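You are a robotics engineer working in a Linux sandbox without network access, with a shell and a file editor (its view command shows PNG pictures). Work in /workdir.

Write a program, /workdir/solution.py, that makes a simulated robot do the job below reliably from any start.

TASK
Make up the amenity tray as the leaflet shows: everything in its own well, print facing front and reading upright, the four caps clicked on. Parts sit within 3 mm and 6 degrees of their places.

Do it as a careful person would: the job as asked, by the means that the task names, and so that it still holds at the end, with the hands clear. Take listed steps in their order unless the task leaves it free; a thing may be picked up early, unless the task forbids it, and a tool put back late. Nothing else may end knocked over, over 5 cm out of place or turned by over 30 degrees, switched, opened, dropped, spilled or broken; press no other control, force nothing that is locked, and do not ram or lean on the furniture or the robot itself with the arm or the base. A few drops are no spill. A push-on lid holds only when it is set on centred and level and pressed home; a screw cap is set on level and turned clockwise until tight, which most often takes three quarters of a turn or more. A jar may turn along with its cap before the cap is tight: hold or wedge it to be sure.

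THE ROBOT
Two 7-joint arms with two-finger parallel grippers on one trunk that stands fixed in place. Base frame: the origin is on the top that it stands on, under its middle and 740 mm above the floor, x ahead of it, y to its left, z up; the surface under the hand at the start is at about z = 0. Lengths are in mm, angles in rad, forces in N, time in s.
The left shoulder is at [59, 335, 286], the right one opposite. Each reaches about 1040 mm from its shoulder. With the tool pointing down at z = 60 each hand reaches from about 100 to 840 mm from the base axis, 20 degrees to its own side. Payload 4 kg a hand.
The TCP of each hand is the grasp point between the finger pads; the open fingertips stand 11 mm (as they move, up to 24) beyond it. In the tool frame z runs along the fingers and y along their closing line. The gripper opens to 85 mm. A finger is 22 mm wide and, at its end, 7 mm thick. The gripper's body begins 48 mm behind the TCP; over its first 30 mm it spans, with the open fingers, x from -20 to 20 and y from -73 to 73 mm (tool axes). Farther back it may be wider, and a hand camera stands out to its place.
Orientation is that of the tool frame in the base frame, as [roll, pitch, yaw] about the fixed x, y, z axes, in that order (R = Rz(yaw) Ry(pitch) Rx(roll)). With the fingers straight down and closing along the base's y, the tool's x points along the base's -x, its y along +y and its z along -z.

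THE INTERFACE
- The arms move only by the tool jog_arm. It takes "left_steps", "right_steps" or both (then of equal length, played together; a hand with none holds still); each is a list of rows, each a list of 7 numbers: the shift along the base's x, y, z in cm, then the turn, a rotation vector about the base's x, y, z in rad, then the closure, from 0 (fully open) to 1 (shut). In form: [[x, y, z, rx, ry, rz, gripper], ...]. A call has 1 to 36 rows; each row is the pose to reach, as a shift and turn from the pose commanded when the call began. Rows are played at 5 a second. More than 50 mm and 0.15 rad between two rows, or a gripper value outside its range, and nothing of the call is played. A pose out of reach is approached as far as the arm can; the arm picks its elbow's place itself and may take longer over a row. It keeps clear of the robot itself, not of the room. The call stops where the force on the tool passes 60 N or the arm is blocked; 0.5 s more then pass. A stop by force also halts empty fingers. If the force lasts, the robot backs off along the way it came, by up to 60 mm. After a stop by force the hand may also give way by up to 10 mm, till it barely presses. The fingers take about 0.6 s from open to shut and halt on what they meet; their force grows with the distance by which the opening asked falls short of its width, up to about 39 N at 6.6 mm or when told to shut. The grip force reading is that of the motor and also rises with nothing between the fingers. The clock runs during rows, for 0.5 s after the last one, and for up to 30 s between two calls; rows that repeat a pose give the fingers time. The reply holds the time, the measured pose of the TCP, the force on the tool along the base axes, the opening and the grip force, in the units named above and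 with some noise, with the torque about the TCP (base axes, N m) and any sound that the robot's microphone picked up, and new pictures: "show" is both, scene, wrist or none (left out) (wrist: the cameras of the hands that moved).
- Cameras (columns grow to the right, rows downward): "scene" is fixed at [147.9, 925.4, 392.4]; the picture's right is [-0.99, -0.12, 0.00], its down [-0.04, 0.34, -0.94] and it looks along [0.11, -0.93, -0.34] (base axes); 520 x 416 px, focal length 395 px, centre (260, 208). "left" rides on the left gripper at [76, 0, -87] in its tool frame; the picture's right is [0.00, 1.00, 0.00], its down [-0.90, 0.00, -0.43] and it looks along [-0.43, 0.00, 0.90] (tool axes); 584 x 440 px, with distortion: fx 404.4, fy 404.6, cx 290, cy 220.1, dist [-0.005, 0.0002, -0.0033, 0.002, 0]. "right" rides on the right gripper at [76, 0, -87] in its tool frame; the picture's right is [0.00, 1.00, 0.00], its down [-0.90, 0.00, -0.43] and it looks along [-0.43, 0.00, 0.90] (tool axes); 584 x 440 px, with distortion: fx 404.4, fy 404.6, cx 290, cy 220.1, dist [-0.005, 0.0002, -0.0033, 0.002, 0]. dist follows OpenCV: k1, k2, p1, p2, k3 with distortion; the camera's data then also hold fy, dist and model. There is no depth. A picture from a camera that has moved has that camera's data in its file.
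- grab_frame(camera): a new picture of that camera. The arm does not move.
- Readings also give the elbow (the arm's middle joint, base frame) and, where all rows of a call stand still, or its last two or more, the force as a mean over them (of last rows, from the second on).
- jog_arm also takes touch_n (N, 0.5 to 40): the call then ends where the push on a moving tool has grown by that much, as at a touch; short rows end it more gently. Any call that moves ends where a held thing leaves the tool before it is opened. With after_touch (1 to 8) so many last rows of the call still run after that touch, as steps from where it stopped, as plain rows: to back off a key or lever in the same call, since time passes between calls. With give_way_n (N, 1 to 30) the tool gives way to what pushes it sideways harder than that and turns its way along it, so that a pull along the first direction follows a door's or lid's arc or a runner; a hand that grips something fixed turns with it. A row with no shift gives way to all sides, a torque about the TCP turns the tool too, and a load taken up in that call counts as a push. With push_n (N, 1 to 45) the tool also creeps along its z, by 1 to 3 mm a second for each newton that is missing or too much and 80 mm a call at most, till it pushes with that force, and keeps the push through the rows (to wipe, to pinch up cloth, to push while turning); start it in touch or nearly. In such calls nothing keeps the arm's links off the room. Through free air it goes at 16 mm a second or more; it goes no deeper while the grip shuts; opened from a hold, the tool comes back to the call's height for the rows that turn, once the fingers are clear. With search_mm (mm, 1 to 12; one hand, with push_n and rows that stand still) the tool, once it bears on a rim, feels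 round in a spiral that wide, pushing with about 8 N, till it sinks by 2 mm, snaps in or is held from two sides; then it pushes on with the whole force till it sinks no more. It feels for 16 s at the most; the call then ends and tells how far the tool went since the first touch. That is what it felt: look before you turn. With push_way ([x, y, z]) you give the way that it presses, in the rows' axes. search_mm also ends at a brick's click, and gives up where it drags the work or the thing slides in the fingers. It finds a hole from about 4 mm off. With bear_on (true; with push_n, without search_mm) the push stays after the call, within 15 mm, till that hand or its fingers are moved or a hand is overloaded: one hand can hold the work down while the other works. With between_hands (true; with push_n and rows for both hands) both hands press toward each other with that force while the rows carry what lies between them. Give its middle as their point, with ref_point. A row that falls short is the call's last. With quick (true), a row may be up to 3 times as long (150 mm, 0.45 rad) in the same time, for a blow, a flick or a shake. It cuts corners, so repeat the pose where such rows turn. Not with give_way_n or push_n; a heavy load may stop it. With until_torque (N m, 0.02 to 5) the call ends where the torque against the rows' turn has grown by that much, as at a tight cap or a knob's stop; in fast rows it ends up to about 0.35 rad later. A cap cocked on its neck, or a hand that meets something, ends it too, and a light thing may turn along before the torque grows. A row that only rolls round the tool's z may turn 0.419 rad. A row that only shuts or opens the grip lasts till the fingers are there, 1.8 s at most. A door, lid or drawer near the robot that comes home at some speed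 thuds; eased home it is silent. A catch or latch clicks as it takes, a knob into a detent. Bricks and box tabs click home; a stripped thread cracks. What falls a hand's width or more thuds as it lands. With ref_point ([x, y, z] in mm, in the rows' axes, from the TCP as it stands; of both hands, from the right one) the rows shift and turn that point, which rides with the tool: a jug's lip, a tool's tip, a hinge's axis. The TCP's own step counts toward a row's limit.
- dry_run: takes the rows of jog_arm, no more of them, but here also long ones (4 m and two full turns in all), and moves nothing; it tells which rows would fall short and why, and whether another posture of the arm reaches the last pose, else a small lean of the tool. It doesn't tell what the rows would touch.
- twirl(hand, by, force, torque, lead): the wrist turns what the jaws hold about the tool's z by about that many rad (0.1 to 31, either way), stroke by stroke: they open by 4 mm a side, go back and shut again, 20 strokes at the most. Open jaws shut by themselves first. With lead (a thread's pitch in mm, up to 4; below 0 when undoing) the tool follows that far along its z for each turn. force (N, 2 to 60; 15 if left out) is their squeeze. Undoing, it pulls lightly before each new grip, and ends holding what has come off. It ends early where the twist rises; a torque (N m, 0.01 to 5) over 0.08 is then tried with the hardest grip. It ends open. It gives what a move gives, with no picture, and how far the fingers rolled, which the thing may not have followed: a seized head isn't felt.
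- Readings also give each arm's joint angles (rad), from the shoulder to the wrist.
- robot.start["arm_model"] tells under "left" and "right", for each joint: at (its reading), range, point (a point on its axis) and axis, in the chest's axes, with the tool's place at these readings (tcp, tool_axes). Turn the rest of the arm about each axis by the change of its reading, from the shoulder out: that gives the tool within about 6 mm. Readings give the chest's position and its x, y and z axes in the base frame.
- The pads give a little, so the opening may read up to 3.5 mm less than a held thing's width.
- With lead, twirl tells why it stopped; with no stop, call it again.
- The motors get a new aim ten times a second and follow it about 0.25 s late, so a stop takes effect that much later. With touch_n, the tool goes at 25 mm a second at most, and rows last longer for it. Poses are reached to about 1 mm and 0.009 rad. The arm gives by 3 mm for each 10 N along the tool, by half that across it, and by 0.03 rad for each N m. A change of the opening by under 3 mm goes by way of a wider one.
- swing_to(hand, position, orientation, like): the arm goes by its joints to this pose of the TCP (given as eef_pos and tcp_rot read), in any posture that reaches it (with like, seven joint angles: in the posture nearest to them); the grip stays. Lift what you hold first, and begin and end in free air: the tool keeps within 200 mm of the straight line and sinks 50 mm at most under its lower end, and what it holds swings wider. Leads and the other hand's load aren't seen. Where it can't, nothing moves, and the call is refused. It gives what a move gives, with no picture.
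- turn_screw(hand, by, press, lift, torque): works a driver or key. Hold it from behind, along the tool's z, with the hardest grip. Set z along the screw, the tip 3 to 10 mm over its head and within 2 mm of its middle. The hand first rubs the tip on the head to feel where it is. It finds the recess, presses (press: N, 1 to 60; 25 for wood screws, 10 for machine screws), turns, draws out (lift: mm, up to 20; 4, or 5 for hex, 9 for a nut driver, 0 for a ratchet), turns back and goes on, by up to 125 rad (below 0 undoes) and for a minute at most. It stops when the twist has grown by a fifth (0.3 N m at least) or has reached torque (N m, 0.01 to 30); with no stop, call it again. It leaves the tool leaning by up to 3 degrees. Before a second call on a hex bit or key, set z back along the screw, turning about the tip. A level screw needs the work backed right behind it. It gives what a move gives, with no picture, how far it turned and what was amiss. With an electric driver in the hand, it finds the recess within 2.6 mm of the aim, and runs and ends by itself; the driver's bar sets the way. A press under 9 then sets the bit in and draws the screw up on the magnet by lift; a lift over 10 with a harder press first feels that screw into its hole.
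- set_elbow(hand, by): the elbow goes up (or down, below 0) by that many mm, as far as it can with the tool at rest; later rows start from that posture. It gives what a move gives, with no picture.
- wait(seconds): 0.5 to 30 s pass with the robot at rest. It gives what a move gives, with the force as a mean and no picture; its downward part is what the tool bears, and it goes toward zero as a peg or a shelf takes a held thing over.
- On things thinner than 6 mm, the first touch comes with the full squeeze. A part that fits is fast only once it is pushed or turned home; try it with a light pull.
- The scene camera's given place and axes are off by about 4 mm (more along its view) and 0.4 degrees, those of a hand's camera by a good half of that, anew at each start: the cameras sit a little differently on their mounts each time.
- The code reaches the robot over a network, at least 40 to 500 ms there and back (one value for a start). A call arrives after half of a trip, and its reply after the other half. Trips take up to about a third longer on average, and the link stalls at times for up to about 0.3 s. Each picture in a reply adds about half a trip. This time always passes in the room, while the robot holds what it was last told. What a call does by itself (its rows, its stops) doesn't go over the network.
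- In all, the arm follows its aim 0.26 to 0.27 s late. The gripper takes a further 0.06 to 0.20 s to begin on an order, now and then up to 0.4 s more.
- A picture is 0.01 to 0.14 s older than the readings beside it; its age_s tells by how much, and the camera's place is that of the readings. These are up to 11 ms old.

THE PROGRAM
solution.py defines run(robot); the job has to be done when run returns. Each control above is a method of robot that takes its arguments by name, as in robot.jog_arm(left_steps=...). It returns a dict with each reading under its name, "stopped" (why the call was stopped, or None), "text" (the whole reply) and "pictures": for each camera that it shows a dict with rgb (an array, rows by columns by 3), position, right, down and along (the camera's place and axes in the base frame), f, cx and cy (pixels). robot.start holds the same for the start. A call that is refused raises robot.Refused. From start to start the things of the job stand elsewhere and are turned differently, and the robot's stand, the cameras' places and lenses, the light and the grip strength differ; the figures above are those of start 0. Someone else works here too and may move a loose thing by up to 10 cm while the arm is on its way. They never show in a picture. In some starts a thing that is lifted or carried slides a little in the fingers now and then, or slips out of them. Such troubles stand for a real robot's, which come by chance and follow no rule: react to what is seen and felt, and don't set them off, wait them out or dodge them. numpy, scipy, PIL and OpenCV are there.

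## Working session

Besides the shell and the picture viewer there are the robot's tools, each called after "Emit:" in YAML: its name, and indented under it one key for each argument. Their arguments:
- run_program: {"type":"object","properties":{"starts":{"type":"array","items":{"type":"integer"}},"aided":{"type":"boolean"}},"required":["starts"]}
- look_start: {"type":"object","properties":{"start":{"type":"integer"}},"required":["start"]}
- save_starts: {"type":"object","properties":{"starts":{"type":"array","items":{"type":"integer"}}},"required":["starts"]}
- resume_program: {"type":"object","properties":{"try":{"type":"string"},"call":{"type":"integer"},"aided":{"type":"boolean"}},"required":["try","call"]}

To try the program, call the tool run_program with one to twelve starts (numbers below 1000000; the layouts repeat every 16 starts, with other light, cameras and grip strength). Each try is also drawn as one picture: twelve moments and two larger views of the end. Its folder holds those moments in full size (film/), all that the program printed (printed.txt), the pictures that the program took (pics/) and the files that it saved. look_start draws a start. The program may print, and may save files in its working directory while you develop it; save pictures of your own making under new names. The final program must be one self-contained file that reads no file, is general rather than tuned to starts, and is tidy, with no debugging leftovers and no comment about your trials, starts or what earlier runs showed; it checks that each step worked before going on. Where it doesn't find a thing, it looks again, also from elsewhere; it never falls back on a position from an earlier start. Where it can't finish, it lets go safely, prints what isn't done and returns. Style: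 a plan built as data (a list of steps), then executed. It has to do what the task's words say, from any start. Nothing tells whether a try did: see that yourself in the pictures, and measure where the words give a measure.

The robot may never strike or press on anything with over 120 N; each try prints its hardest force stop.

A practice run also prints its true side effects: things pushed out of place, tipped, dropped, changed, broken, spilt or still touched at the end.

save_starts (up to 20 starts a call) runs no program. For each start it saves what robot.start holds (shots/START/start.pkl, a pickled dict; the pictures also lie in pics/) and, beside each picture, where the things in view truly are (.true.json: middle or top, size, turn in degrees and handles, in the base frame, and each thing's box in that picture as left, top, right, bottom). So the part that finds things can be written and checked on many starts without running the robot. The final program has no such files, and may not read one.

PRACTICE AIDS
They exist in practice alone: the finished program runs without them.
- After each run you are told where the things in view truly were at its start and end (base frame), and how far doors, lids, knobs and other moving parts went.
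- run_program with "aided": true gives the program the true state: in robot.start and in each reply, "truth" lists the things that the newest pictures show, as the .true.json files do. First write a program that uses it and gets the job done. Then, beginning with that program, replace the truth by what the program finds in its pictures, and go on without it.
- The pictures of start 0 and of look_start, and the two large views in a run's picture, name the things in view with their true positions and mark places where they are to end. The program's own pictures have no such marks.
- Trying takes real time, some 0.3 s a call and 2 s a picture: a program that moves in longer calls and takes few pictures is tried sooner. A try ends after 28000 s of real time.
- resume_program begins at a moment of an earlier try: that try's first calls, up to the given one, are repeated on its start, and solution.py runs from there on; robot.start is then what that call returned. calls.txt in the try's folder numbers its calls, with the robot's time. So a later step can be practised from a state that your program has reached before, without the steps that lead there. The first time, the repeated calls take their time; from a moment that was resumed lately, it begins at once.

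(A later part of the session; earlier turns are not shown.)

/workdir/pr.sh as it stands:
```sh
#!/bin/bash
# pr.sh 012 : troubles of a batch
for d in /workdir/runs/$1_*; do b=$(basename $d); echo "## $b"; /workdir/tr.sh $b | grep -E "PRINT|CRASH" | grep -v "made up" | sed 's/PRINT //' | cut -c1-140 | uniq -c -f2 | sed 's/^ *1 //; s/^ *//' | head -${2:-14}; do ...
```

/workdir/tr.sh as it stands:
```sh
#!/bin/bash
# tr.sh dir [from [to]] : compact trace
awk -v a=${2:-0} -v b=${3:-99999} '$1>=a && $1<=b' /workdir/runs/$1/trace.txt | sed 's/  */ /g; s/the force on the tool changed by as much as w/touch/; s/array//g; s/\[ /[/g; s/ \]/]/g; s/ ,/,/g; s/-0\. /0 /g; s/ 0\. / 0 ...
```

Emit:
run_program:
  starts: [32,33,34,35,36,37,38,39]
  aided: true

```text
start 32: the program ran to its end; ended at 1625 s after 764 calls; force stops 0; side effects: none; picture: runs/017_start32/film.png
truly, at the start (base frame, mm): amenity tray middle [342.0, -40.0, 9.0], turned -81.0 degrees; little shampoo bottle middle [516.0, 311.0, 36.0], turned 110.0 degrees; little conditioner bottle middle [355.0, 256.0, 36.0], turned 151.0 degrees; little bath gel bottle middle [442.0, 363.0, 36.0], turned 28.0 degrees; little body lotion bottle middle [508.0, 148.0, 36.0], turned -101.0 degrees; tooth glass middle [578.0, -282.0, 43.0], turned -180.0 degrees; tooth glass middle [572.0, -421.0, 43.0], turned 164.0 degrees; blue dental kit middle [592.0, 320.0, 13.0], turned 107.0 degrees; white dental kit middle [177.0, 371.0, 13.0], turned 93.0 degrees; shower cap box middle [109.0, -541.0, 28.0], turned 54.0 degrees; cotton pads box middle [228.0, -495.0, 28.0], turned -149.0 degrees; china soap dish middle [199.0, -318.0, 13.0], turned -56.0 degrees; yellow soap middle [355.0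, -397.0, 11.0], turned -141.0 degrees; welcome card middle [504.0, -189.0, 38.0], turned -87.0 degrees; little black cap middle [242.0, 275.0, 8.0], turned 89.0 degrees; little black cap middle [430.0, 227.0, 8.0], turned 87.0 degrees
truly, at the end (base frame, mm): amenity tray middle [342.0, -40.0, 9.0], turned -81.0 degrees; little shampoo bottle middle [374.0, 136.0, 42.0], turned -82.0 degrees; little conditioner bottle middle [380.0, 90.0, 42.0], turned -80.0 degrees; little bath gel bottle middle [387.0, 45.0, 42.0], turned -80.0 degrees; little body lotion bottle middle [394.0, -1.0, 42.0], turned -81.0 degrees; tooth glass middle [405.0, -116.0, 49.0], turned 84.0 degrees; tooth glass middle [416.0, -189.0, 49.0], turned 158.0 degrees; blue dental kit middle [315.0, 56.0, 19.0], turned -81.0 degrees; white dental kit middle [264.0, 49.0, 19.0], turned -81.0 degrees; shower cap box middle [346.0, -190.0, 34.0], turned -81.0 degrees; cotton pads box middle [297.0, -198.0, 34.0], turned -81.0 degrees; china soap dish middle [309.0, -101.0, 19.0], turned 99.0 degrees; yellow soap middle [308.0, -101.0, 33.0], turned 99.0 degrees; welcome card middle [409.0, -49.0, 41.0], turned -81.0 degrees; little black cap middle [394.0, -1.0, 75.0], turned 143.0 degrees; little black cap middle [374.0, 136.0, 75.0], turned -119.0 degrees

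start 33: the program ran to its end; ended at 1988 s after 809 calls; force stops 0; side effects: none; picture: runs/017_start33/film.png
truly, at the start (base frame, mm): amenity tray middle [343.0, -43.0, 9.0], turned -98.0 degrees; little shampoo bottle middle [415.0, 265.0, 36.0], turned -12.0 degrees; little conditioner bottle middle [214.0, 328.0, 36.0], turned 60.0 degrees; little bath gel bottle middle [159.0, 37.0, 36.0], turned 80.0 degrees; little body lotion bottle middle [502.0, 160.0, 36.0], turned -95.0 degrees; tooth glass middle [600.0, -427.0, 43.0], turned 69.0 degrees; tooth glass middle [339.0, -561.0, 43.0], turned -2.0 degrees; blue dental kit middle [361.0, 491.0, 13.0], turned -165.0 degrees; white dental kit middle [539.0, 340.0, 13.0], turned 95.0 degrees; shower cap box middle [519.0, -421.0, 28.0], turned 3.0 degrees; cotton pads box middle [443.0, -366.0, 28.0], turned -109.0 degrees; china soap dish middle [161.0, -241.0, 13.0], turned 107.0 degrees; yellow soap middle [341.0, -405.0, 11.0], turned -152.0 degrees; welcome card middle [495.0, -150.0, 38.0], turned -90.0 degrees; little black cap middle [258.0, 213.0, 8.0], turned 88.0 degrees; little black cap middle [465.0, 298.0, 8.0], turned 116.0 degrees
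truly, at the end (base frame, mm): amenity tray middle [342.0, -43.0, 9.0], turned -98.0 degrees; little shampoo bottle middle [421.0, 117.0, 42.0], turned -95.0 degrees; little conditioner bottle middle [417.0, 71.0, 42.0], turned -100.0 degrees; little bath gel bottle middle [410.0, 26.0, 42.0], turned -96.0 degrees; little body lotion bottle middle [404.0, -20.0, 42.0], turned -98.0 degrees; tooth glass middle [372.0, -206.0, 49.0], turned 61.0 degrees; tooth glass middle [381.0, -136.0, 49.0], turned -70.0 degrees; blue dental kit middle [344.0, 58.0, 19.0], turned -98.0 degrees; white dental kit middle [292.0, 64.0, 19.0], turned -98.0 degrees; shower cap box middle [305.0, -189.0, 34.0], turned -98.0 degrees; cotton pads box middle [255.0, -182.0, 34.0], turned -97.0 degrees; china soap dish middle [294.0, -92.0, 19.0], turned -98.0 degrees; yellow soap middle [293.0, -91.0, 33.0], turned -98.0 degrees; welcome card middle [405.0, -72.0, 41.0], turned -98.0 degrees; little black cap middle [404.0, -20.0, 75.0], turned 80.0 degrees; little black cap middle [417.0, 71.0, 75.0], turned 122.0 degrees

start 34: the program ran to its end; ended at 2132 s after 880 calls; force stops 0; side effects: none; picture: runs/017_start34/film.png
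truly, at the start (base frame, mm): amenity tray middle [320.0, -100.0, 9.0], turned -90.0 degrees; little shampoo bottle middle [304.0, 151.0, 36.0], turned 33.0 degrees; little conditioner bottle middle [479.0, -14.0, 36.0], turned -87.0 degrees; little bath gel bottle middle [413.0, 140.0, 36.0], turned -105.0 degrees; little body lotion bottle middle [162.0, -57.0, 36.0], turned 64.0 degrees; tooth glass middle [532.0, -442.0, 43.0], turned -173.0 degrees; tooth glass middle [109.0, -420.0, 43.0], turned 178.0 degrees; blue dental kit middle [576.0, 182.0, 13.0], turned -161.0 degrees; white dental kit middle [581.0, 358.0, 13.0], turned 152.0 degrees; shower cap box middle [361.0, -376.0, 28.0], turned 124.0 degrees; cotton pads box middle [360.0, -499.0, 28.0], turned -84.0 degrees; china soap dish middle [274.0, -386.0, 13.0], turned -29.0 degrees; yellow soap middle [439.0, -394.0, 11.0], turned 91.0 degrees; welcome card middle [483.0, -176.0, 38.0], turned -99.0 degrees; little black cap middle [244.0, 162.0, 8.0], turned -35.0 degrees; little black cap middle [280.0, 297.0, 8.0], turned 111.0 degrees
truly, at the end (base frame, mm): amenity tray middle [320.0, -100.0, 9.0], turned -90.0 degrees; little shampoo bottle middle [378.0, 70.0, 42.0], turned -91.0 degrees; little conditioner bottle middle [378.0, 25.0, 42.0], turned -90.0 degrees; little bath gel bottle middle [377.0, -23.0, 42.0], turned -91.0 degrees; little body lotion bottle middle [378.0, -69.0, 42.0], turned -90.0 degrees; tooth glass middle [370.0, -186.0, 49.0], turned 139.0 degrees; tooth glass middle [369.0, -258.0, 49.0], turned 96.0 degrees; blue dental kit middle [308.0, 0.0, 19.0], turned -90.0 degrees; white dental kit middle [256.0, 0.0, 19.0], turned -91.0 degrees; shower cap box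 middle [301.0, -250.0, 34.0], turned -90.0 degrees; cotton pads box middle [251.0, -250.0, 34.0], turned -90.0 degrees; china soap dish middle [278.0, -155.0, 19.0], turned 90.0 degrees; yellow soap middle [278.0, -155.0, 33.0], turned -90.0 degrees; welcome card middle [460.0, -126.0, 12.0], turned -91.0 degrees; little black cap middle [378.0, -69.0, 75.0], turned -34.0 degrees; little black cap middle [378.0, 25.0, 75.0], turned 5.0 degrees

start 35: the program ran to its end; ended at 2330 s after 948 calls; force stops 0; side effects: none; picture: runs/017_start35/film.png
truly, at the start (base frame, mm): amenity tray middle [270.0, -66.0, 9.0], turned 101.0 degrees; little shampoo bottle middle [273.0, 458.0, 36.0], turned 166.0 degrees; little conditioner bottle middle [320.0, 234.0, 36.0], turned 115.0 degrees; little bath gel bottle middle [435.0, 250.0, 36.0], turned -173.0 degrees; little body lotion bottle middle [384.0, 187.0, 36.0], turned -139.0 degrees; tooth glass middle [475.0, -253.0, 43.0], turned -177.0 degrees; tooth glass middle [575.0, -347.0, 43.0], turned 139.0 degrees; blue dental kit middle [577.0, 296.0, 13.0], turned 84.0 degrees; white dental kit middle [185.0, 330.0, 13.0], turned 80.0 degrees; shower cap box middle [290.0, -387.0, 28.0], turned -134.0 degrees; cotton pads box middle [398.0, -501.0, 28.0], turned -21.0 degrees; china soap dish middle [379.0, -414.0, 13.0], turned 105.0 degrees; welcome card middle [454.0, -142.0, 38.0], turned -115.0 degrees; little black cap middle [368.0, 262.0, 8.0], turned -83.0 degrees; little black cap middle [380.0, 340.0, 8.0], turned -77.0 degrees; little black cap middle [392.0, 440.0, 8.0], turned -108.0 degrees
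truly, at the end (base frame, mm): amenity tray middle [270.0, -66.0, 9.0], turned 101.0 degrees; little body lotion bottle middle [218.0, -109.0, 42.0], turned 100.0 degrees; tooth glass middle [206.0, 8.0, 49.0], turned -166.0 degrees; tooth glass middle [192.0, 79.0, 49.0], turned 106.0 degrees; blue dental kit middle [300.0, -162.0, 19.0], turned 101.0 degrees; white dental kit middle [352.0, -154.0, 19.0], turned 101.0 degrees; shower cap box middle [259.0, 84.0, 34.0], turned 101.0 degrees; cotton pads box middle [309.0, 93.0, 34.0], turned 101.0 degrees; china soap dish middle [300.0, -4.0, 19.0], turned 101.0 degrees; yellow soap middle [299.0, -5.0, 33.0], turned -79.0 degrees; welcome card middle [201.0, -59.0, 41.0], turned 100.0 degrees; little black cap middle [244.0, -243.0, 75.0], turned -133.0 degrees; little black cap middle [235.0, -198.0, 75.0], turned -95.0 degrees; little black cap middle [228.0, -155.0, 75.0], turned -100.0 degrees; little black cap middle [218.0, -109.0, 75.0], turned 156.0 degrees

start 36: the program ran to its end; ended at 1974 s after 787 calls; force stops 0; side effects: none; picture: runs/017_start36/film.png
truly, at the start (base frame, mm): amenity tray middle [320.0, 50.0, 9.0], turned -90.0 degrees; little conditioner bottle middle [243.0, 329.0, 36.0], turned -74.0 degrees; little bath gel bottle middle [502.0, 170.0, 36.0], turned -138.0 degrees; little body lotion bottle middle [508.0, 482.0, 36.0], turned -49.0 degrees; tooth glass middle [560.0, -189.0, 43.0], turned 3.0 degrees; tooth glass middle [662.0, -241.0, 43.0], turned 164.0 degrees; blue dental kit middle [423.0, 406.0, 13.0], turned 87.0 degrees; white dental kit middle [347.0, 281.0, 13.0], turned 179.0 degrees; shower cap box middle [280.0, -274.0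, 28.0], turned -168.0 degrees; cotton pads box middle [287.0, -454.0, 28.0], turned -12.0 degrees; china soap dish middle [177.0, -211.0, 13.0], turned 162.0 degrees; yellow soap middle [468.0, -432.0, 11.0], turned 146.0 degrees; welcome card middle [479.0, 19.0, 38.0], turned -111.0 degrees; little black cap middle [200.0, 434.0, 8.0], turned 52.0 degrees; little black cap middle [359.0, 407.0, 8.0], turned 87.0 degrees; little black cap middle [269.0, 531.0, 8.0], turned 131.0 degrees
truly, at the end (base frame, mm): amenity tray middle [320.0, 50.0, 9.0], turned -90.0 degrees; little shampoo bottle middle [378.0, 220.0, 42.0], turned -90.0 degrees; little conditioner bottle middle [378.0, 173.0, 42.0], turned -91.0 degrees; little bath gel bottle middle [377.0, 127.0, 42.0], turned -90.0 degrees; little body lotion bottle middle [377.0, 81.0, 42.0], turned -91.0 degrees; tooth glass middle [370.0, -35.0, 49.0], turned -116.0 degrees; tooth glass middle [370.0, -107.0, 49.0], turned -16.0 degrees; blue dental kit middle [308.0, 149.0, 19.0], turned -90.0 degrees; white dental kit middle [257.0, 150.0, 19.0], turned -90.0 degrees; shower cap box middle [302.0, -101.0, 34.0], turned -90.0 degrees; cotton pads box middle [252.0, -100.0, 34.0], turned -90.0 degrees; china soap dish middle [279.0, -4.0, 19.0], turned -90.0 degrees; yellow soap middle [278.0, -5.0, 33.0], turned 90.0 degrees; welcome card middle [386.0, 31.0, 41.0], turned -90.0 degrees; little black cap middle [377.0, 81.0, 75.0], turned 67.0 degrees; little black cap middle [378.0, 220.0, 75.0], turned 105.0 degrees

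start 37: the program ran to its end; ended at 1909 s after 870 calls; force stops 0; side effects: none; picture: runs/017_start37/film.png
truly, at the start (base frame, mm): amenity tray middle [320.0, -50.0, 9.0], turned -90.0 degrees; little shampoo bottle middle [670.0, 280.0, 36.0], turned -58.0 degrees; little conditioner bottle middle [188.0, 423.0, 36.0], turned -130.0 degrees; little bath gel bottle middle [420.0, 397.0, 36.0], turned 79.0 degrees; little body lotion bottle middle [181.0, 32.0, 36.0], turned 61.0 degrees; tooth glass middle [461.0, -414.0, 43.0], turned 86.0 degrees; tooth glass middle [544.0, -274.0, 43.0], turned -164.0 degrees; blue dental kit middle [555.0, 370.0, 13.0], turned -107.0 degrees; white dental kit middle [387.0, 246.0, 13.0], turned -134.0 degrees; shower cap box middle [140.0, -418.0, 28.0], turned -107.0 degrees; cotton pads box middle [179.0, -302.0, 28.0], turned -50.0 degrees; china soap dish middle [285.0, -347.0, 13.0], turned -4.0 degrees; yellow soap middle [344.0, -572.0, 11.0], turned -86.0 degrees; welcome card middle [498.0, -163.0, 38.0], turned -100.0 degrees; little black cap middle [260.0, 336.0, 8.0], turned 54.0 degrees; little black cap middle [346.0, 351.0, 8.0], turned 95.0 degrees
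truly, at the end (base frame, mm): amenity tray middle [320.0, -50.0, 9.0], turned -90.0 degrees; little shampoo bottle middle [378.0, 120.0, 42.0], turned -89.0 degrees; little conditioner bottle middle [378.0, 75.0, 42.0], turned -90.0 degrees; little bath gel bottle middle [378.0, 29.0, 42.0], turned -89.0 degrees; little body lotion bottle middle [379.0, -18.0, 42.0], turned -91.0 degrees; tooth glass middle [370.0, -207.0, 49.0], turned 86.0 degrees; tooth glass middle [370.0, -134.0, 49.0], turned 166.0 degrees; blue dental kit middle [308.0, 50.0, 19.0], turned -90.0 degrees; white dental kit middle [256.0, 49.0, 19.0], turned -90.0 degrees; shower cap box middle [302.0, -201.0, 34.0], turned -90.0 degrees; cotton pads box middle [253.0, -201.0, 34.0], turned -89.0 degrees; china soap dish middle [278.0, -105.0, 19.0], turned 90.0 degrees; yellow soap middle [279.0, -105.0, 33.0], turned -90.0 degrees; welcome card middle [386.0, -70.0, 41.0], turned -90.0 degrees; little black cap middle [378.0, 29.0, 75.0], turned 11.0 degrees; little black cap middle [378.0, 120.0, 75.0], turned -56.0 degrees

start 38: the program ran to its end; ended at 2533 s after 1156 calls; force stops 0; side effects: none; picture: runs/017_start38/film.png
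truly, at the start (base frame, mm): amenity tray middle [294.0, -162.0, 9.0], turned -92.0 degrees; little conditioner bottle middle [515.0, 322.0, 36.0], turned 82.0 degrees; little bath gel bottle middle [108.0, 254.0, 36.0], turned 77.0 degrees; little body lotion bottle middle [441.0, -42.0, 36.0], turned -118.0 degrees; tooth glass middle [206.0, -605.0, 43.0], turned -22.0 degrees; tooth glass middle [582.0, -548.0, 43.0], turned -6.0 degrees; blue dental kit middle [196.0, 143.0, 13.0], turned -142.0 degrees; white dental kit middle [398.0, 175.0, 13.0], turned -69.0 degrees; shower cap box middle [149.0, -385.0, 28.0], turned 35.0 degrees; cotton pads box middle [321.0, -615.0, 28.0], turned -132.0 degrees; china soap dish middle [480.0, -433.0, 13.0], turned 46.0 degrees; yellow soap middle [260.0, -451.0, 11.0], turned 116.0 degrees; welcome card middle [444.0, -185.0, 38.0], turned -112.0 degrees; leaflet middle [589.0, -130.0, 133.0], turned -90.0 degrees; card block middle [444.0, -185.0, 7.0], turned -112.0 degrees
truly, at the end (base frame, mm): amenity tray middle [294.0, -162.0, 9.0], turned -92.0 degrees; little shampoo bottle middle [357.0, 7.0, 42.0], turned -92.0 degrees; little conditioner bottle middle [356.0, -40.0, 42.0], turned -91.0 degrees; little bath gel bottle middle [353.0, -85.0, 42.0], turned -92.0 degrees; little body lotion bottle middle [352.0, -132.0, 42.0], turned -91.0 degrees; tooth glass middle [339.0, -320.0, 49.0], turned -10.0 degrees; tooth glass middle [343.0, -249.0, 49.0], turned -83.0 degrees; blue dental kit middle [285.0, -61.0, 19.0], turned -92.0 degrees; white dental kit middle [233.0, -60.0, 19.0], turned -92.0 degrees; shower cap box middle [271.0, -310.0, 34.0], turned -92.0 degrees; cotton pads box middle [221.0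, -310.0, 34.0], turned -92.0 degrees; china soap dish middle [250.0, -216.0, 19.0], turned 88.0 degrees; yellow soap middle [251.0, -217.0, 33.0], turned 88.0 degrees; welcome card middle [359.0, -184.0, 41.0], turned -92.0 degrees; little black cap middle [357.0, 7.0, 75.0], turned -41.0 degrees; little black cap middle [356.0, -40.0, 75.0], turned 106.0 degrees

start 39: the program ran to its end; ended at 1959 s after 853 calls; force stops 0; side effects: none; picture: runs/017_start39/film.png
truly, at the start (base frame, mm): amenity tray middle [347.0, -121.0, 9.0], turned -92.0 degrees; little shampoo bottle middle [419.0, 251.0, 36.0], turned -174.0 degrees; little conditioner bottle middle [495.0, 358.0, 36.0], turned -133.0 degrees; little bath gel bottle middle [484.0, -43.0, 36.0], turned -52.0 degrees; little body lotion bottle middle [209.0, 372.0, 36.0], turned 32.0 degrees; tooth glass middle [470.0, -574.0, 43.0], turned -102.0 degrees; tooth glass middle [275.0, -631.0, 43.0], turned -110.0 degrees; blue dental kit middle [659.0, 70.0, 13.0], turned -40.0 degrees; white dental kit middle [437.0, 143.0, 13.0], turned 173.0 degrees; shower cap box middle [206.0, -525.0, 28.0], turned 176.0 degrees; cotton pads box middle [471.0, -457.0, 28.0], turned 57.0 degrees; china soap dish middle [307.0, -521.0, 13.0], turned 103.0 degrees; yellow soap middle [299.0, -384.0, 11.0], turned 180.0 degrees; welcome card middle [507.0, -190.0, 38.0], turned -86.0 degrees; little black cap middle [182.0, 154.0, 8.0], turned 65.0 degrees; little black cap middle [286.0, 197.0, 8.0], turned 110.0 degrees
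truly, at the end (base frame, mm): amenity tray middle [347.0, -121.0, 9.0], turned -92.0 degrees; little shampoo bottle middle [409.0, 46.0, 42.0], turned -92.0 degrees; little conditioner bottle middle [408.0, 2.0, 42.0], turned -91.0 degrees; little bath gel bottle middle [407.0, -44.0, 42.0], turned -91.0 degrees; little body lotion bottle middle [405.0, -92.0, 42.0], turned -91.0 degrees; tooth glass middle [396.0, -208.0, 49.0], turned 178.0 degrees; tooth glass middle [393.0, -278.0, 49.0], turned -112.0 degrees; blue dental kit middle [338.0, -22.0, 19.0], turned -92.0 degrees; white dental kit middle [285.0, -20.0, 19.0], turned -91.0 degrees; shower cap box middle [325.0, -271.0, 34.0], turned -92.0 degrees; cotton pads box middle [274.0, -269.0, 34.0], turned -92.0 degrees; china soap dish middle [304.0, -174.0, 19.0], turned 88.0 degrees; yellow soap middle [304.0, -174.0, 33.0], turned -92.0 degrees; welcome card middle [412.0, -143.0, 41.0], turned -92.0 degrees; little black cap middle [405.0, -92.0, 75.0], turned 64.0 degrees; little black cap middle [409.0, 46.0, 75.0], turned 107.0 degrees
```

```bash
cd /workdir && ./pr.sh 017 2>&1 | head -150; wc -l src/*.py
```

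```text
## 017_start32
161 49 cap of the shampoo: DEV DROP row 2 of 11
207 60 cap of the conditioner: DEV DROP row 2 of 13
276 79 cap of the bath gel: DEV DROP row 5 of 18
466 123 yellow soap: DEV DROP row 3 of 23
557 151 soap dish: it does not sit in its place
3  626 179 soap dish: it is nowhere to be seen
764 233 Not done: soap dish.
## 017_start33
408 102 soap dish: DEV DROP row 9 of 26
454 113 yellow soap: DEV DROP row 2 of 14
583 145 soap dish: it does not sit in its place
3  647 173 soap dish: it is nowhere to be seen
809 236 Not done: soap dish.
## 017_start34
246 66 welcome card: DEV DROP row 2 of 10
3  260 72 welcome card: no hand can get at it
362 92 right glass: it does not go in
3  581 140 welcome card: no hand can get at it
612 154 soap dish: it does not sit in its place
3  708 191 soap dish: it is nowhere to be seen
880 258 Not done: welcome card, soap dish.
## 017_start35
76 22 shampoo: DEV DROP row 8 of 23
245 71 body lotion: DEV DROP row 7 of 24
342 94 cap of the bath gel: DEV DROP row 2 of 20
608 159 soap dish: it does not sit in its place
3  719 205 soap dish: it is nowhere to be seen
948 298 Not done: soap dish.
## 017_start36
161 48 cap of the shampoo: DEV DROP row 18 of 24
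304 81 right glass: DEV DROP row 6 of 14
406 105 soap dish: DEV DROP row 1 of 22
520 134 conditioner: its print is not to the front
552 144 soap dish: it does not sit in its place
3  623 175 soap dish: it is nowhere to be seen
787 241 Not done: soap dish.
## 017_start37
189 53 cap of the conditioner: DEV DROP row 17 of 25
470 112 cotton pads box: DEV DROP row 4 of 14
496 120 cotton pads box: the fingers closed to 55.4 mm
520 128 cotton pads box: the fingers closed to 55.2 mm
642 163 soap dish: it does not sit in its place
3  716 194 soap dish: it is nowhere to be seen
870 254 Not done: soap dish.
## 017_start38
125 37 bath gel: DEV DROP row 7 of 33
215 63 body lotion: DEV DROP row 3 of 11
361 107 cap of the shampoo: DEV DROP row 12 of 18
555 148 right glass: DEV DROP row 4 of 24
661 169 soap dish: DEV DROP row 6 of 14
3  734 191 soap dish: it is no longer where it was
919 244 soap dish: it does not sit in its place
3  997 275 soap dish: it is nowhere to be seen
1156 339 Not done: soap dish.
## 017_start39
154 45 body lotion: DEV DROP row 21 of 27
244 71 cap of the conditioner: it is not between the fingers
251 73 cap of the conditioner: it is no longer where it was
281 79 cap of the bath gel: DEV DROP row 3 of 14
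403 108 left glass: DEV DROP row 9 of 24
622 159 bath gel: its print is not to the front
648 168 soap dish: it does not sit in its place
3  713 193 soap dish: it is nowhere to be seen
853 248 Not done: soap dish.
  199 src/a_head.py
  249 src/b_things.py
  146 src/c_view.py
  130 src/d_fit.py
  159 src/e_find.py
   51 src/e_print.py
  126 src/e_stray.py
  164 src/f_arm.py
  131 src/g_plan.py
  155 src/h_room.py
  408 src/i_job.py
 1918 total
```

```bash
cd /workdir && cat src/i_job.py
```

```text
# ------------------------------------------------------------------ the job

# Where the left hand looks to see its half of the table (x, y, heading, slant); the right one mirrors it.
SURVEY = [(480, 130, 0.0, 0.2), (500, 520, 0.7, 0.2), (320, 440, 1.6, 0.1), (130, 600, 2.8, 0.25), (150, 140, 3.3, 0.3)]
# Looks at the tray that tell how the camera sits on the hand: heading, place along the tray, distance.
CALIBRATION = [(3.9, 0, 340), (3.0, -60, 240), (1.6, 60, 240), (0.6, -60, 330)]
HEADINGS = (0.0, 2.1, -2.1)
PATIENCE = 16  # attempts at one step


class Job:
    """Carries out the plan, step by step, with one arm at work and the other one parked."""

    def __init__(self, robot, plan):
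        self.plan, self.room = plan, Room(plan)
        self.arms = [Arm(robot, side) for side in SHOULDERS]
        self.view = None
        self.held = None  # the pose of the part in the hand, in the tool frame

    # -------------------------------------------------------------- moving

    def routes(self, arm, start, goal, part=None):
        load = () if part is None else carry(self.held, part.kind.shape.points[::5])
        return clear_routes(arm, start, goal, [TABLE, *self.room.solids(part)], load)

    def has_route(self, arm, start, goal, part=None):
        return next(self.routes(arm, start, goal, part), None) is not None

    def travel(self, arm, goal, look=False, onward=()):
        """Take a hand to a pose by a clear route, such that it can go on from there to the onward poses."""
        def route():
            routes = itertools.islice(self.routes(arm, arm.aim, goal, self.room.in_hand), 0, 15, 3)
            return next((list(poses) for poses in routes if arm.could_follow(poses, onward)), None)

        poses = arm is self.arm and (goal is arm.rest or arm.twist < 2.0) and route()
        if not poses and goal is not arm.rest:
            self.park()
            self.arm = arm
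            self.room.hand_over(arm)
            poses = route()
        if not poses:
            raise NoWay(f"the {arm.side} hand has no clear way")
        stopped = arm.follow([*poses, goal, goal], show="wrist") if look else arm.follow(poses)
        if stopped:
            raise Trouble(stopped)
        if look:
            self.view = View(arm)
        return self.view

    def park(self):
        arm = self.arm
        try:
            self.travel(arm, arm.rest)
        except NoWay:
            arm.line(shift(z=max(arm.rest[2, 3] - arm.aim[2, 3], 0)) @ arm.aim)
        if arm.twist > 0.8 or length((arm.aim - arm.rest)[:3, 3]) > 20:
            arm.unwind()

    # -------------------------------------------------------------- looking

    def picture(self, rows=1):
        self.arm.follow([self.arm.aim] * rows, show="wrist")
        self.view = View(self.arm)
        return self.view

    def look_from(self, point, stances, suits):
        """Look at a point from the first of these tool poses that is free and whose eye suits."""
        solids = [TABLE, *self.room.solids()]
        points, radii = hand_balls(FULL_OPENING)
        ways = ((arm, pose) for pose in stances for arm in sorted(self.arms, key=lambda arm: arm is not self.arm)
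                if arm.outward * point[1] > -250 and arm.reaches(pose) and suits(carry(pose, CAMERA))
                and clearance(carry(pose, points), radii, solids) > 20 and self.has_route(arm, arm.rest, pose))
        for arm, pose in itertools.islice(ways, 6):
            with suppress(NoWay):
                self.room.sight_parts(self.travel(arm, pose, look=True))
                return True
        return False

    def look_at(self, point, heading, distance):
        """Look at a point from above and a little from one side, if a hand can."""
        stances = (looking_at(point, heading + aside, slant, distance + more, roll)
                   for slant, more, aside, roll in itertools.product(
                       (0.45, 0.25, 0.05), (0, 90), (0, 0.5, -0.5), (0, 1.5, -1.5, np.pi)))
        return self.look_from(point, stances, lambda eye: in_sight(eye, point[None], self.room.fixtures).all())

    def can_read(self, part, eye):
        spots = carry(part.pose, part.kind.lettering.spots[::6, ::6])
        return faces_eye(part, part.pose, eye) and in_sight(eye, spots, self.room.solids(part)).mean() > 0.65

    def look_at_print(self, part, off_front=0.0):
        face = part.pose @ part.kind.lettering.face
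        front = np.arctan2(face[1, 1] - 3 * face[1, 2], face[0, 1] - 3 * face[0, 2]) + off_front
        stances = (looking_at(face[:3, 3], front + aside, slant, distance, roll)
                   for aside, roll, slant, distance in itertools.product(
                       (0, 0.35, -0.35, 0.8, -0.8, 2.2, -2.2), (0, 1.2, -1.2, np.pi), (0.7, 0.55, 0.42), (250, 310, 380)))
        return self.look_from(part.middle, stances, lambda eye: self.can_read(part, eye))

    def survey_views(self, distance=510):
        for arm, (x, y, heading, slant) in itertools.product(self.arms, SURVEY):
            with suppress(Trouble):
                yield self.travel(arm, looking_at((x, y * arm.outward, 0), heading * arm.outward, slant, distance), look=True)

    def survey(self):
        """Look over the whole table, calibrate both cameras on the tray, and find the parts."""
        for self.arm in self.arms:
            self.arm.line(shift(z=max(370 - self.arm.aim[2, 3], 0)) @ self.arm.aim)
            self.park()
        for distance in (510, 560, 470):
            views = list(self.survey_views(distance))
            for arm in self.arms:
                arm.colour_cast = colour_cast([view for view in views if view.arm is arm])
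            if self.room.map_out(views) and all(self.calibrate(arm) for arm in self.arms[::-1]):
                for view in views:
                    self.room.sight_parts(view)
                return
        raise Trouble("the tray and the leaflet were not both found")

    def calibrate(self, arm):
        views = []
        for heading, along, distance in CALIBRATION:
            point = carry(self.room.tray, np.array([along * arm.outward, 0, TRAY_TOP]))
            stances = (looking_at(point + Y * arm.outward * nearer, heading * arm.outward, 0.36, distance)
                       for nearer in range(0, 200, 40))
            with suppress(Trouble, StopIteration):
                views.append(self.travel(arm, next(filter(arm.reaches, stances)), look=True))
        return len(views) > 1 and self.room.sight_tray(views, calibrate=True) > 0.6

    def search(self, part):
        """Look for a part from above where it was last seen, then all over the table; it may have fallen over."""
        room, tried, last = self.room, [], part.last_place
        near_by = (self.view for heading in HEADINGS if last is not None and self.look_at(last, heading, 400))
        for view in itertools.chain(near_by, self.survey_views()):
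            room.sight_parts(view)
            if part.in_view and not part.has_fallen:
                return
            spots = [] if last is None else sorted(Evidence(view, part, room).spots(part), key=lambda spot: length(spot - last))
            for spot in ([part.middle] if part.in_view else []) + spots[:3]:
                if all(length(spot - other) > 35 for other in tried):
                    tried.append(spot)
                    if self.inspect(part, spot):
                        return
        if not self.inspect(part, carry(room.goal(part), part.kind.shape.middle)):
            raise OutOfReach("it is nowhere to be seen")

    def inspect(self, part, spot):
        """Look at a spot from three sides. Tells whether the part is there, in whatever attitude."""
        views = [self.view for heading in HEADINGS if self.look_at(spot, heading, 290)]
        pose = find_tumbled(views, part, spot, self.room) if len(views) > 1 else None
        if pose is not None:
            part.pose, part.has_fallen, part.in_view = pose, True, True
            part.last_place, part.oriented = part.middle, not part.kind.lettering
        return pose is not None

    def read(self, part):
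        """Find out which way the print faces, going round the part if need be."""
        doubts, hidden = lookalikes(part, (0, 120, 240, 60, 180, 300)), []
        for needed in np.linspace(0.42, 0.28, 9):
            if not doubts:
                break
            part.pose = turned_like(part, part.pose, doubts[0])
            doubts = [pose for pose in doubts if print_normal(part, pose) @ print_normal(part, part.pose) < 0.9]
            if not self.look_at_print(part):
                hidden.append(part.pose)
                continue
            if not part.in_view:
                raise Trouble("it is no longer where it was")
            pose, mark = read_print(self.view, part, self.room.solids(part))
            if mark > needed and faces_eye(part, pose, self.view.eye):
                part.pose, part.oriented = pose, True
                return
            if mark > 0.25:
                doubts.insert(0, pose)
        if hidden:
            part.pose = turned_like(part, part.pose, hidden[0])
            part.oriented = not part.kind.shape.round and lean_of(part.pose) < 0.8

    def search_tray(self):
        """Look at the tray from high up, and follow it if it has been moved."""
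        room = self.room
        if self.look_at(room.tray[:3, 3], 0.0, 480) and room.sight_tray([self.view]) < 0.65:
            room.sight_tray([self.view], find_tray([self.view])[0])

    # -------------------------------------------------------------- handling

    def plan_hold(self, part):
        """A hold that takes the part to its goal or, failing that, to where it can be taken anew."""
        room, goal = self.room, self.room.goal(part)
        direct = [(0, goal)] if part.oriented or not part.kind.lettering else []
        for style in PICK_STYLES:
            hold = choose_hold(self.arms, part, direct + room.stages(part), *style, *room.surroundings(part))
            if hold:
                return hold, hold.target is goal
        part.pose = None
        raise OutOfReach("no hand can get at it")

    def pick(self, part, hold):
        """Take hold of the part, once the pictures show that it is still there, and lift it."""
        room, arm, kind = self.room, hold.arm, part.kind
        planned, was_read, tool = part.pose, part.oriented, part.pose @ hold.first
        self.held = inverse(hold.last)
        if not (self.has_route(arm, arm.rest, tool @ shift(z=-STANDOFF))
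                and self.has_route(arm, shift(z=LIFT) @ tool, shift(z=LIFT) @ hold.target @ hold.last, part)):
            raise NoWay(f"the {arm.side} hand would have no clear way with it")
        room.sight_parts(self.travel(arm, tool @ shift(z=-STANDOFF), look=True, onward=[tool]))
        if not part.in_view or distance_between(part, part.pose, planned) > 10 or part.oriented != was_read:
            raise Trouble("it is no longer where it was")
        tool = part.pose @ hold.first
        if stance_cost(arm, tool, hold.opening, *room.surroundings(part)) == np.inf:
            raise Trouble("something is in the way")
        arm.opening = hold.opening
        arm.follow([tool @ shift(z=-STANDOFF)] * 2)
        if arm.line(tool, touch_n=5) and length((arm.pose - tool)[:3, 3]) > 3:
            raise Trouble("the fingers did not get to it")
        arm.settle(tool, Z[None] * fingertip(hold.width), 0.7)
        if fit_resting(self.picture(), part, part.pose, room.solids(part), 1.5)[1] < 0.3:
            raise Trouble("it is not between the fingers")
        pads = carry(tool, PAD + Z * fingertip(hold.width))
        if carry(part.pose, kind.shape.vertices)[:, 2].max() - pads[:, 2].min() < 2.5:  # little of it stands out
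            arm.grip(hold.width + 5)
            arm.sink(4, 3, touch_n=2)
        off = inverse(arm.pose) @ tool
        arm.grip(hold.width - kind.squeeze)
        if not arm.grips_something or abs(arm.read("width") - hold.width + 0.5) > 3:
            raise Trouble(f"the fingers closed to {arm.read('width')} mm")
        self.held = nudge([off[0, 3], 0, off[2, 3], 0, turn_vector(off)[1], 0]) @ self.held
        room.in_hand = part
        stopped = arm.line(shift(z=LIFT) @ arm.aim, step=10)
        if stopped:
            raise Trouble(stopped)

    def measure_load(self, part):
        """See how the part now sits in the fingers."""
        view = self.view
        across = view.tool[:3, 1]
        pinch = standing(0, 0, np.arctan2(-across[0], across[1]))
        pinch[:3, 3] = carry(view.tool, Z * (fingertip(view.opening) - part.kind.bite))
        pose, support = fit_part([view], part, view.tool @ self.held, pinch, (0.6, 0.4, 3, 0.003, 0.03, 0.004), [])
        self.held = inverse(view.tool) @ pose

    def set_down(self, part, stage=None):
        """Carry the part over its goal or a stage, lower it till it sits, and let go."""
        arm, room = self.arm, self.room

        def goal(up=0.0):
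            return shift(z=up) @ (room.goal(part) if stage is None else stage) @ inverse(self.held)

        for tries in range(4):
            self.travel(arm, goal(LIFT), look=True, onward=[goal()])
            self.confirm_load()
            self.measure_load(part)
            part.pose = arm.pose @ self.held
            if stage is None and room.sight_tray([self.view]) < 0.3:
                raise Trouble("the tray is not where it was")
            if self.lower(part, goal(), tries, click=part.kind is CAP and stage is None):
                part.pose = goal() @ self.held
                part.last_place = part.middle
                return self.let_go()
            arm.line(shift(z=LIFT - (arm.aim - goal())[2, 3]) @ arm.aim, step=10)
        raise Trouble("it does not go in")

    def confirm_load(self):
        if not self.arm.grips_something:
            raise Trouble("it has left the fingers")

    def lower(self, part, goal, tries, click):
        """Go down to the first touch, feel for the way in if it bears on a rim, and click a cap on."""
        arm, depth = self.arm, part.kind.sink

        def height():
            return (arm.pose @ self.held - goal @ self.held)[2, 3]

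        corners = carry(self.held, part.kind.shape.vertices)
        levels = carry(goal, corners)[:, 2]
        arm.heard = ""
        arm.line(shift(z=depth + 6) @ goal)
        arm.settle(shift(z=depth + 6) @ goal, corners[levels < levels.min() + 1], 0.45)
        arm.sink(depth + 12, 6, touch_n=2.5)
        allowance = max((0.3 if tries < 2 else 0.7) * depth, height() - 0.8 * depth)  # it may have slid unseen
        if height() > 0.25 * depth:
            self.confirm_load()
            arm.sink(0, 3, search_mm=3 + tries)  # a harder push would tip the part in the fingers
            if part.kind is BOTTLE and height() < allowance:
                arm.line(arm.pose @ self.held @ turn(Z * yaw_of(goal @ inverse(arm.pose))) @ inverse(self.held))
        for push in (10, 15, 22, 32, 45):
            self.confirm_load()
            if click and height() < allowance + 2 and not self.has_clicked:
                arm.sink(2 * push, push)
        if click:
            arm.sink(2, 1)  # fingers that open under load would lever the cap off again
        return self.has_clicked if click and tries < 3 else height() < allowance

    @property
    def has_clicked(self):
        return self.arm.heard.rfind("snap") > self.arm.heard.rfind("pop")

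    def let_go(self):
        """Open the fingers a little, draw them back, and look."""
        arm = self.arm
        arm.grip(arm.read("width") + RELEASE_PLAY)
        self.room.in_hand = None
        arm.line(arm.aim @ shift(z=-STANDOFF), step=25)
        arm.opening = FULL_OPENING
        self.picture(rows=3)

    def check(self, part):
        """See that the part sits in its place, with its print to the front; where in doubt, look again."""
        room, twists, seen = self.room, [], None
        part.placed = True
        for look in range(4):
            part.pose = room.goal(part)
            if look and not (part.kind.lettering and self.look_at_print(part, (0.0, 0.15, -0.15)[look - 1])):
                self.look_at(part.middle, 2.1 * look, 270)
            view, others = self.view, room.obstacles(part, *room.mates(part))
            legible = part.kind.lettering and self.can_read(part, view.eye)
            if share_in_view(view, part, part.pose, others) < 0.6 or part.kind.lettering and not (legible or look):
                continue
            room.sight_tray([view])
            goal = part.pose
            part.pose, mark = sighting(view, part, goal, others if part.kind is CAP else room.solids(part), 1.0)
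            if mark < 0.7 or length((part.pose - goal)[:3, 3]) > 3.3:
                continue
            if not legible:
                return
            pose, mark = read_print(view, part, room.solids(part))
            if mark > 0.3:
                twists.append(turn_vector(inverse(goal) @ pose))
                seen = part.pose = make_pose((goal @ turn(np.median(twists, 0)))[:3, :3], pose[:3, 3])
                if np.degrees(angle_between(seen, goal)) < (2.6 if len(twists) == 1 else 3.3):
                    return
        part.placed = part.in_view = False
        part.pose, part.oriented = seen, seen is not None
        raise Trouble("it does not sit in its place" if seen is None else "its print is not to the front")

    def recover(self, part):
        """After a trouble, set down what is still held, and get the hand open and clear."""
        room, arm = self.room, self.arm
        if room.in_hand and arm.grips_something:
            part.pose = arm.pose @ self.held
            opening, surroundings = round(arm.read("width")) + RELEASE_PLAY, room.surroundings(part)
            stages = [(cost + stance_cost(arm, stage @ inverse(self.held), opening, *surroundings), stage)
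                      for cost, stage in room.stages(part)]
            for cost, stage in sorted(stages, key=lambda pair: pair[0])[:24:4]:
                with suppress(Trouble):
                    if cost < np.inf and room.in_hand and arm.grips_something:
                        self.set_down(part, stage)
                        self.search_tray()
        if room.in_hand:
            part.pose = arm.pose @ self.held
            if arm.grips_something:
                arm.line(shift(z=-part.kind.shape.foot(part.pose) - 4) @ arm.aim, step=12, touch_n=3)
            part.last_place, part.pose, part.has_fallen = part.middle * (1, 1, 0) + 15 * Z, None, True
        if self.arm.opening < FULL_OPENING:
            self.let_go()

    # -------------------------------------------------------------- the plan

    def attempt(self, part):
        """Find the part and bring it to its place, or at least to where it is easier to take."""
        if part.pose is None or part.failed_holds and not part.in_view or part.has_fallen and not part.oriented:
            self.search(part)
        if part.kind.lettering and not part.oriented and not (part.kind.shape.round and lean_of(part.pose) > 0.3):
            self.read(part)
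        hold, to_goal = self.plan_hold(part)
        part.failed_holds.append(hold)
        self.pick(part, hold)
        self.set_down(part, None if to_goal else hold.target)
        part.failed_holds.clear()
        if "pop" in self.arm.heard and part.kind is CAP and not self.has_clicked:
            raise Trouble("it has popped off again")
        if to_goal:
            self.check(part)
        else:
            part.oriented = part.oriented and not part.kind.hollow
            part.stages_used.append(hold.target)
            self.room.sight_parts(self.view)

    def do(self, part):
        """One step of the plan, tried till its check holds; a step that is done already is only checked."""
        patience = PATIENCE
        while patience > 0:
            patience -= 1
            try:
                self.check(part) if part.placed else self.attempt(part)
            except Trouble as trouble:
                print(f"{part.name}: {trouble}")
                patience -= 5 * isinstance(trouble, OutOfReach)
                self.recover(part)
            if part.placed:
                return

    def run(self):
        """Go through the plan twice: to do each step, and to see that it still holds."""
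        self.survey()
        for part in self.plan * 2:
            if part.rests_on == "tray" or self.room.named(part.rests_on).placed:
                self.do(part)
        self.park()


def run(robot):
    plan = make_plan()
    try:
        Job(robot, plan).run()
    except Trouble as trouble:
        print(f"Stopped: {trouble}")
    undone = [part.name for part in plan if not part.placed]
    print(f"Not done: {', '.join(undone)}." if undone else "The tray is made up.")
```

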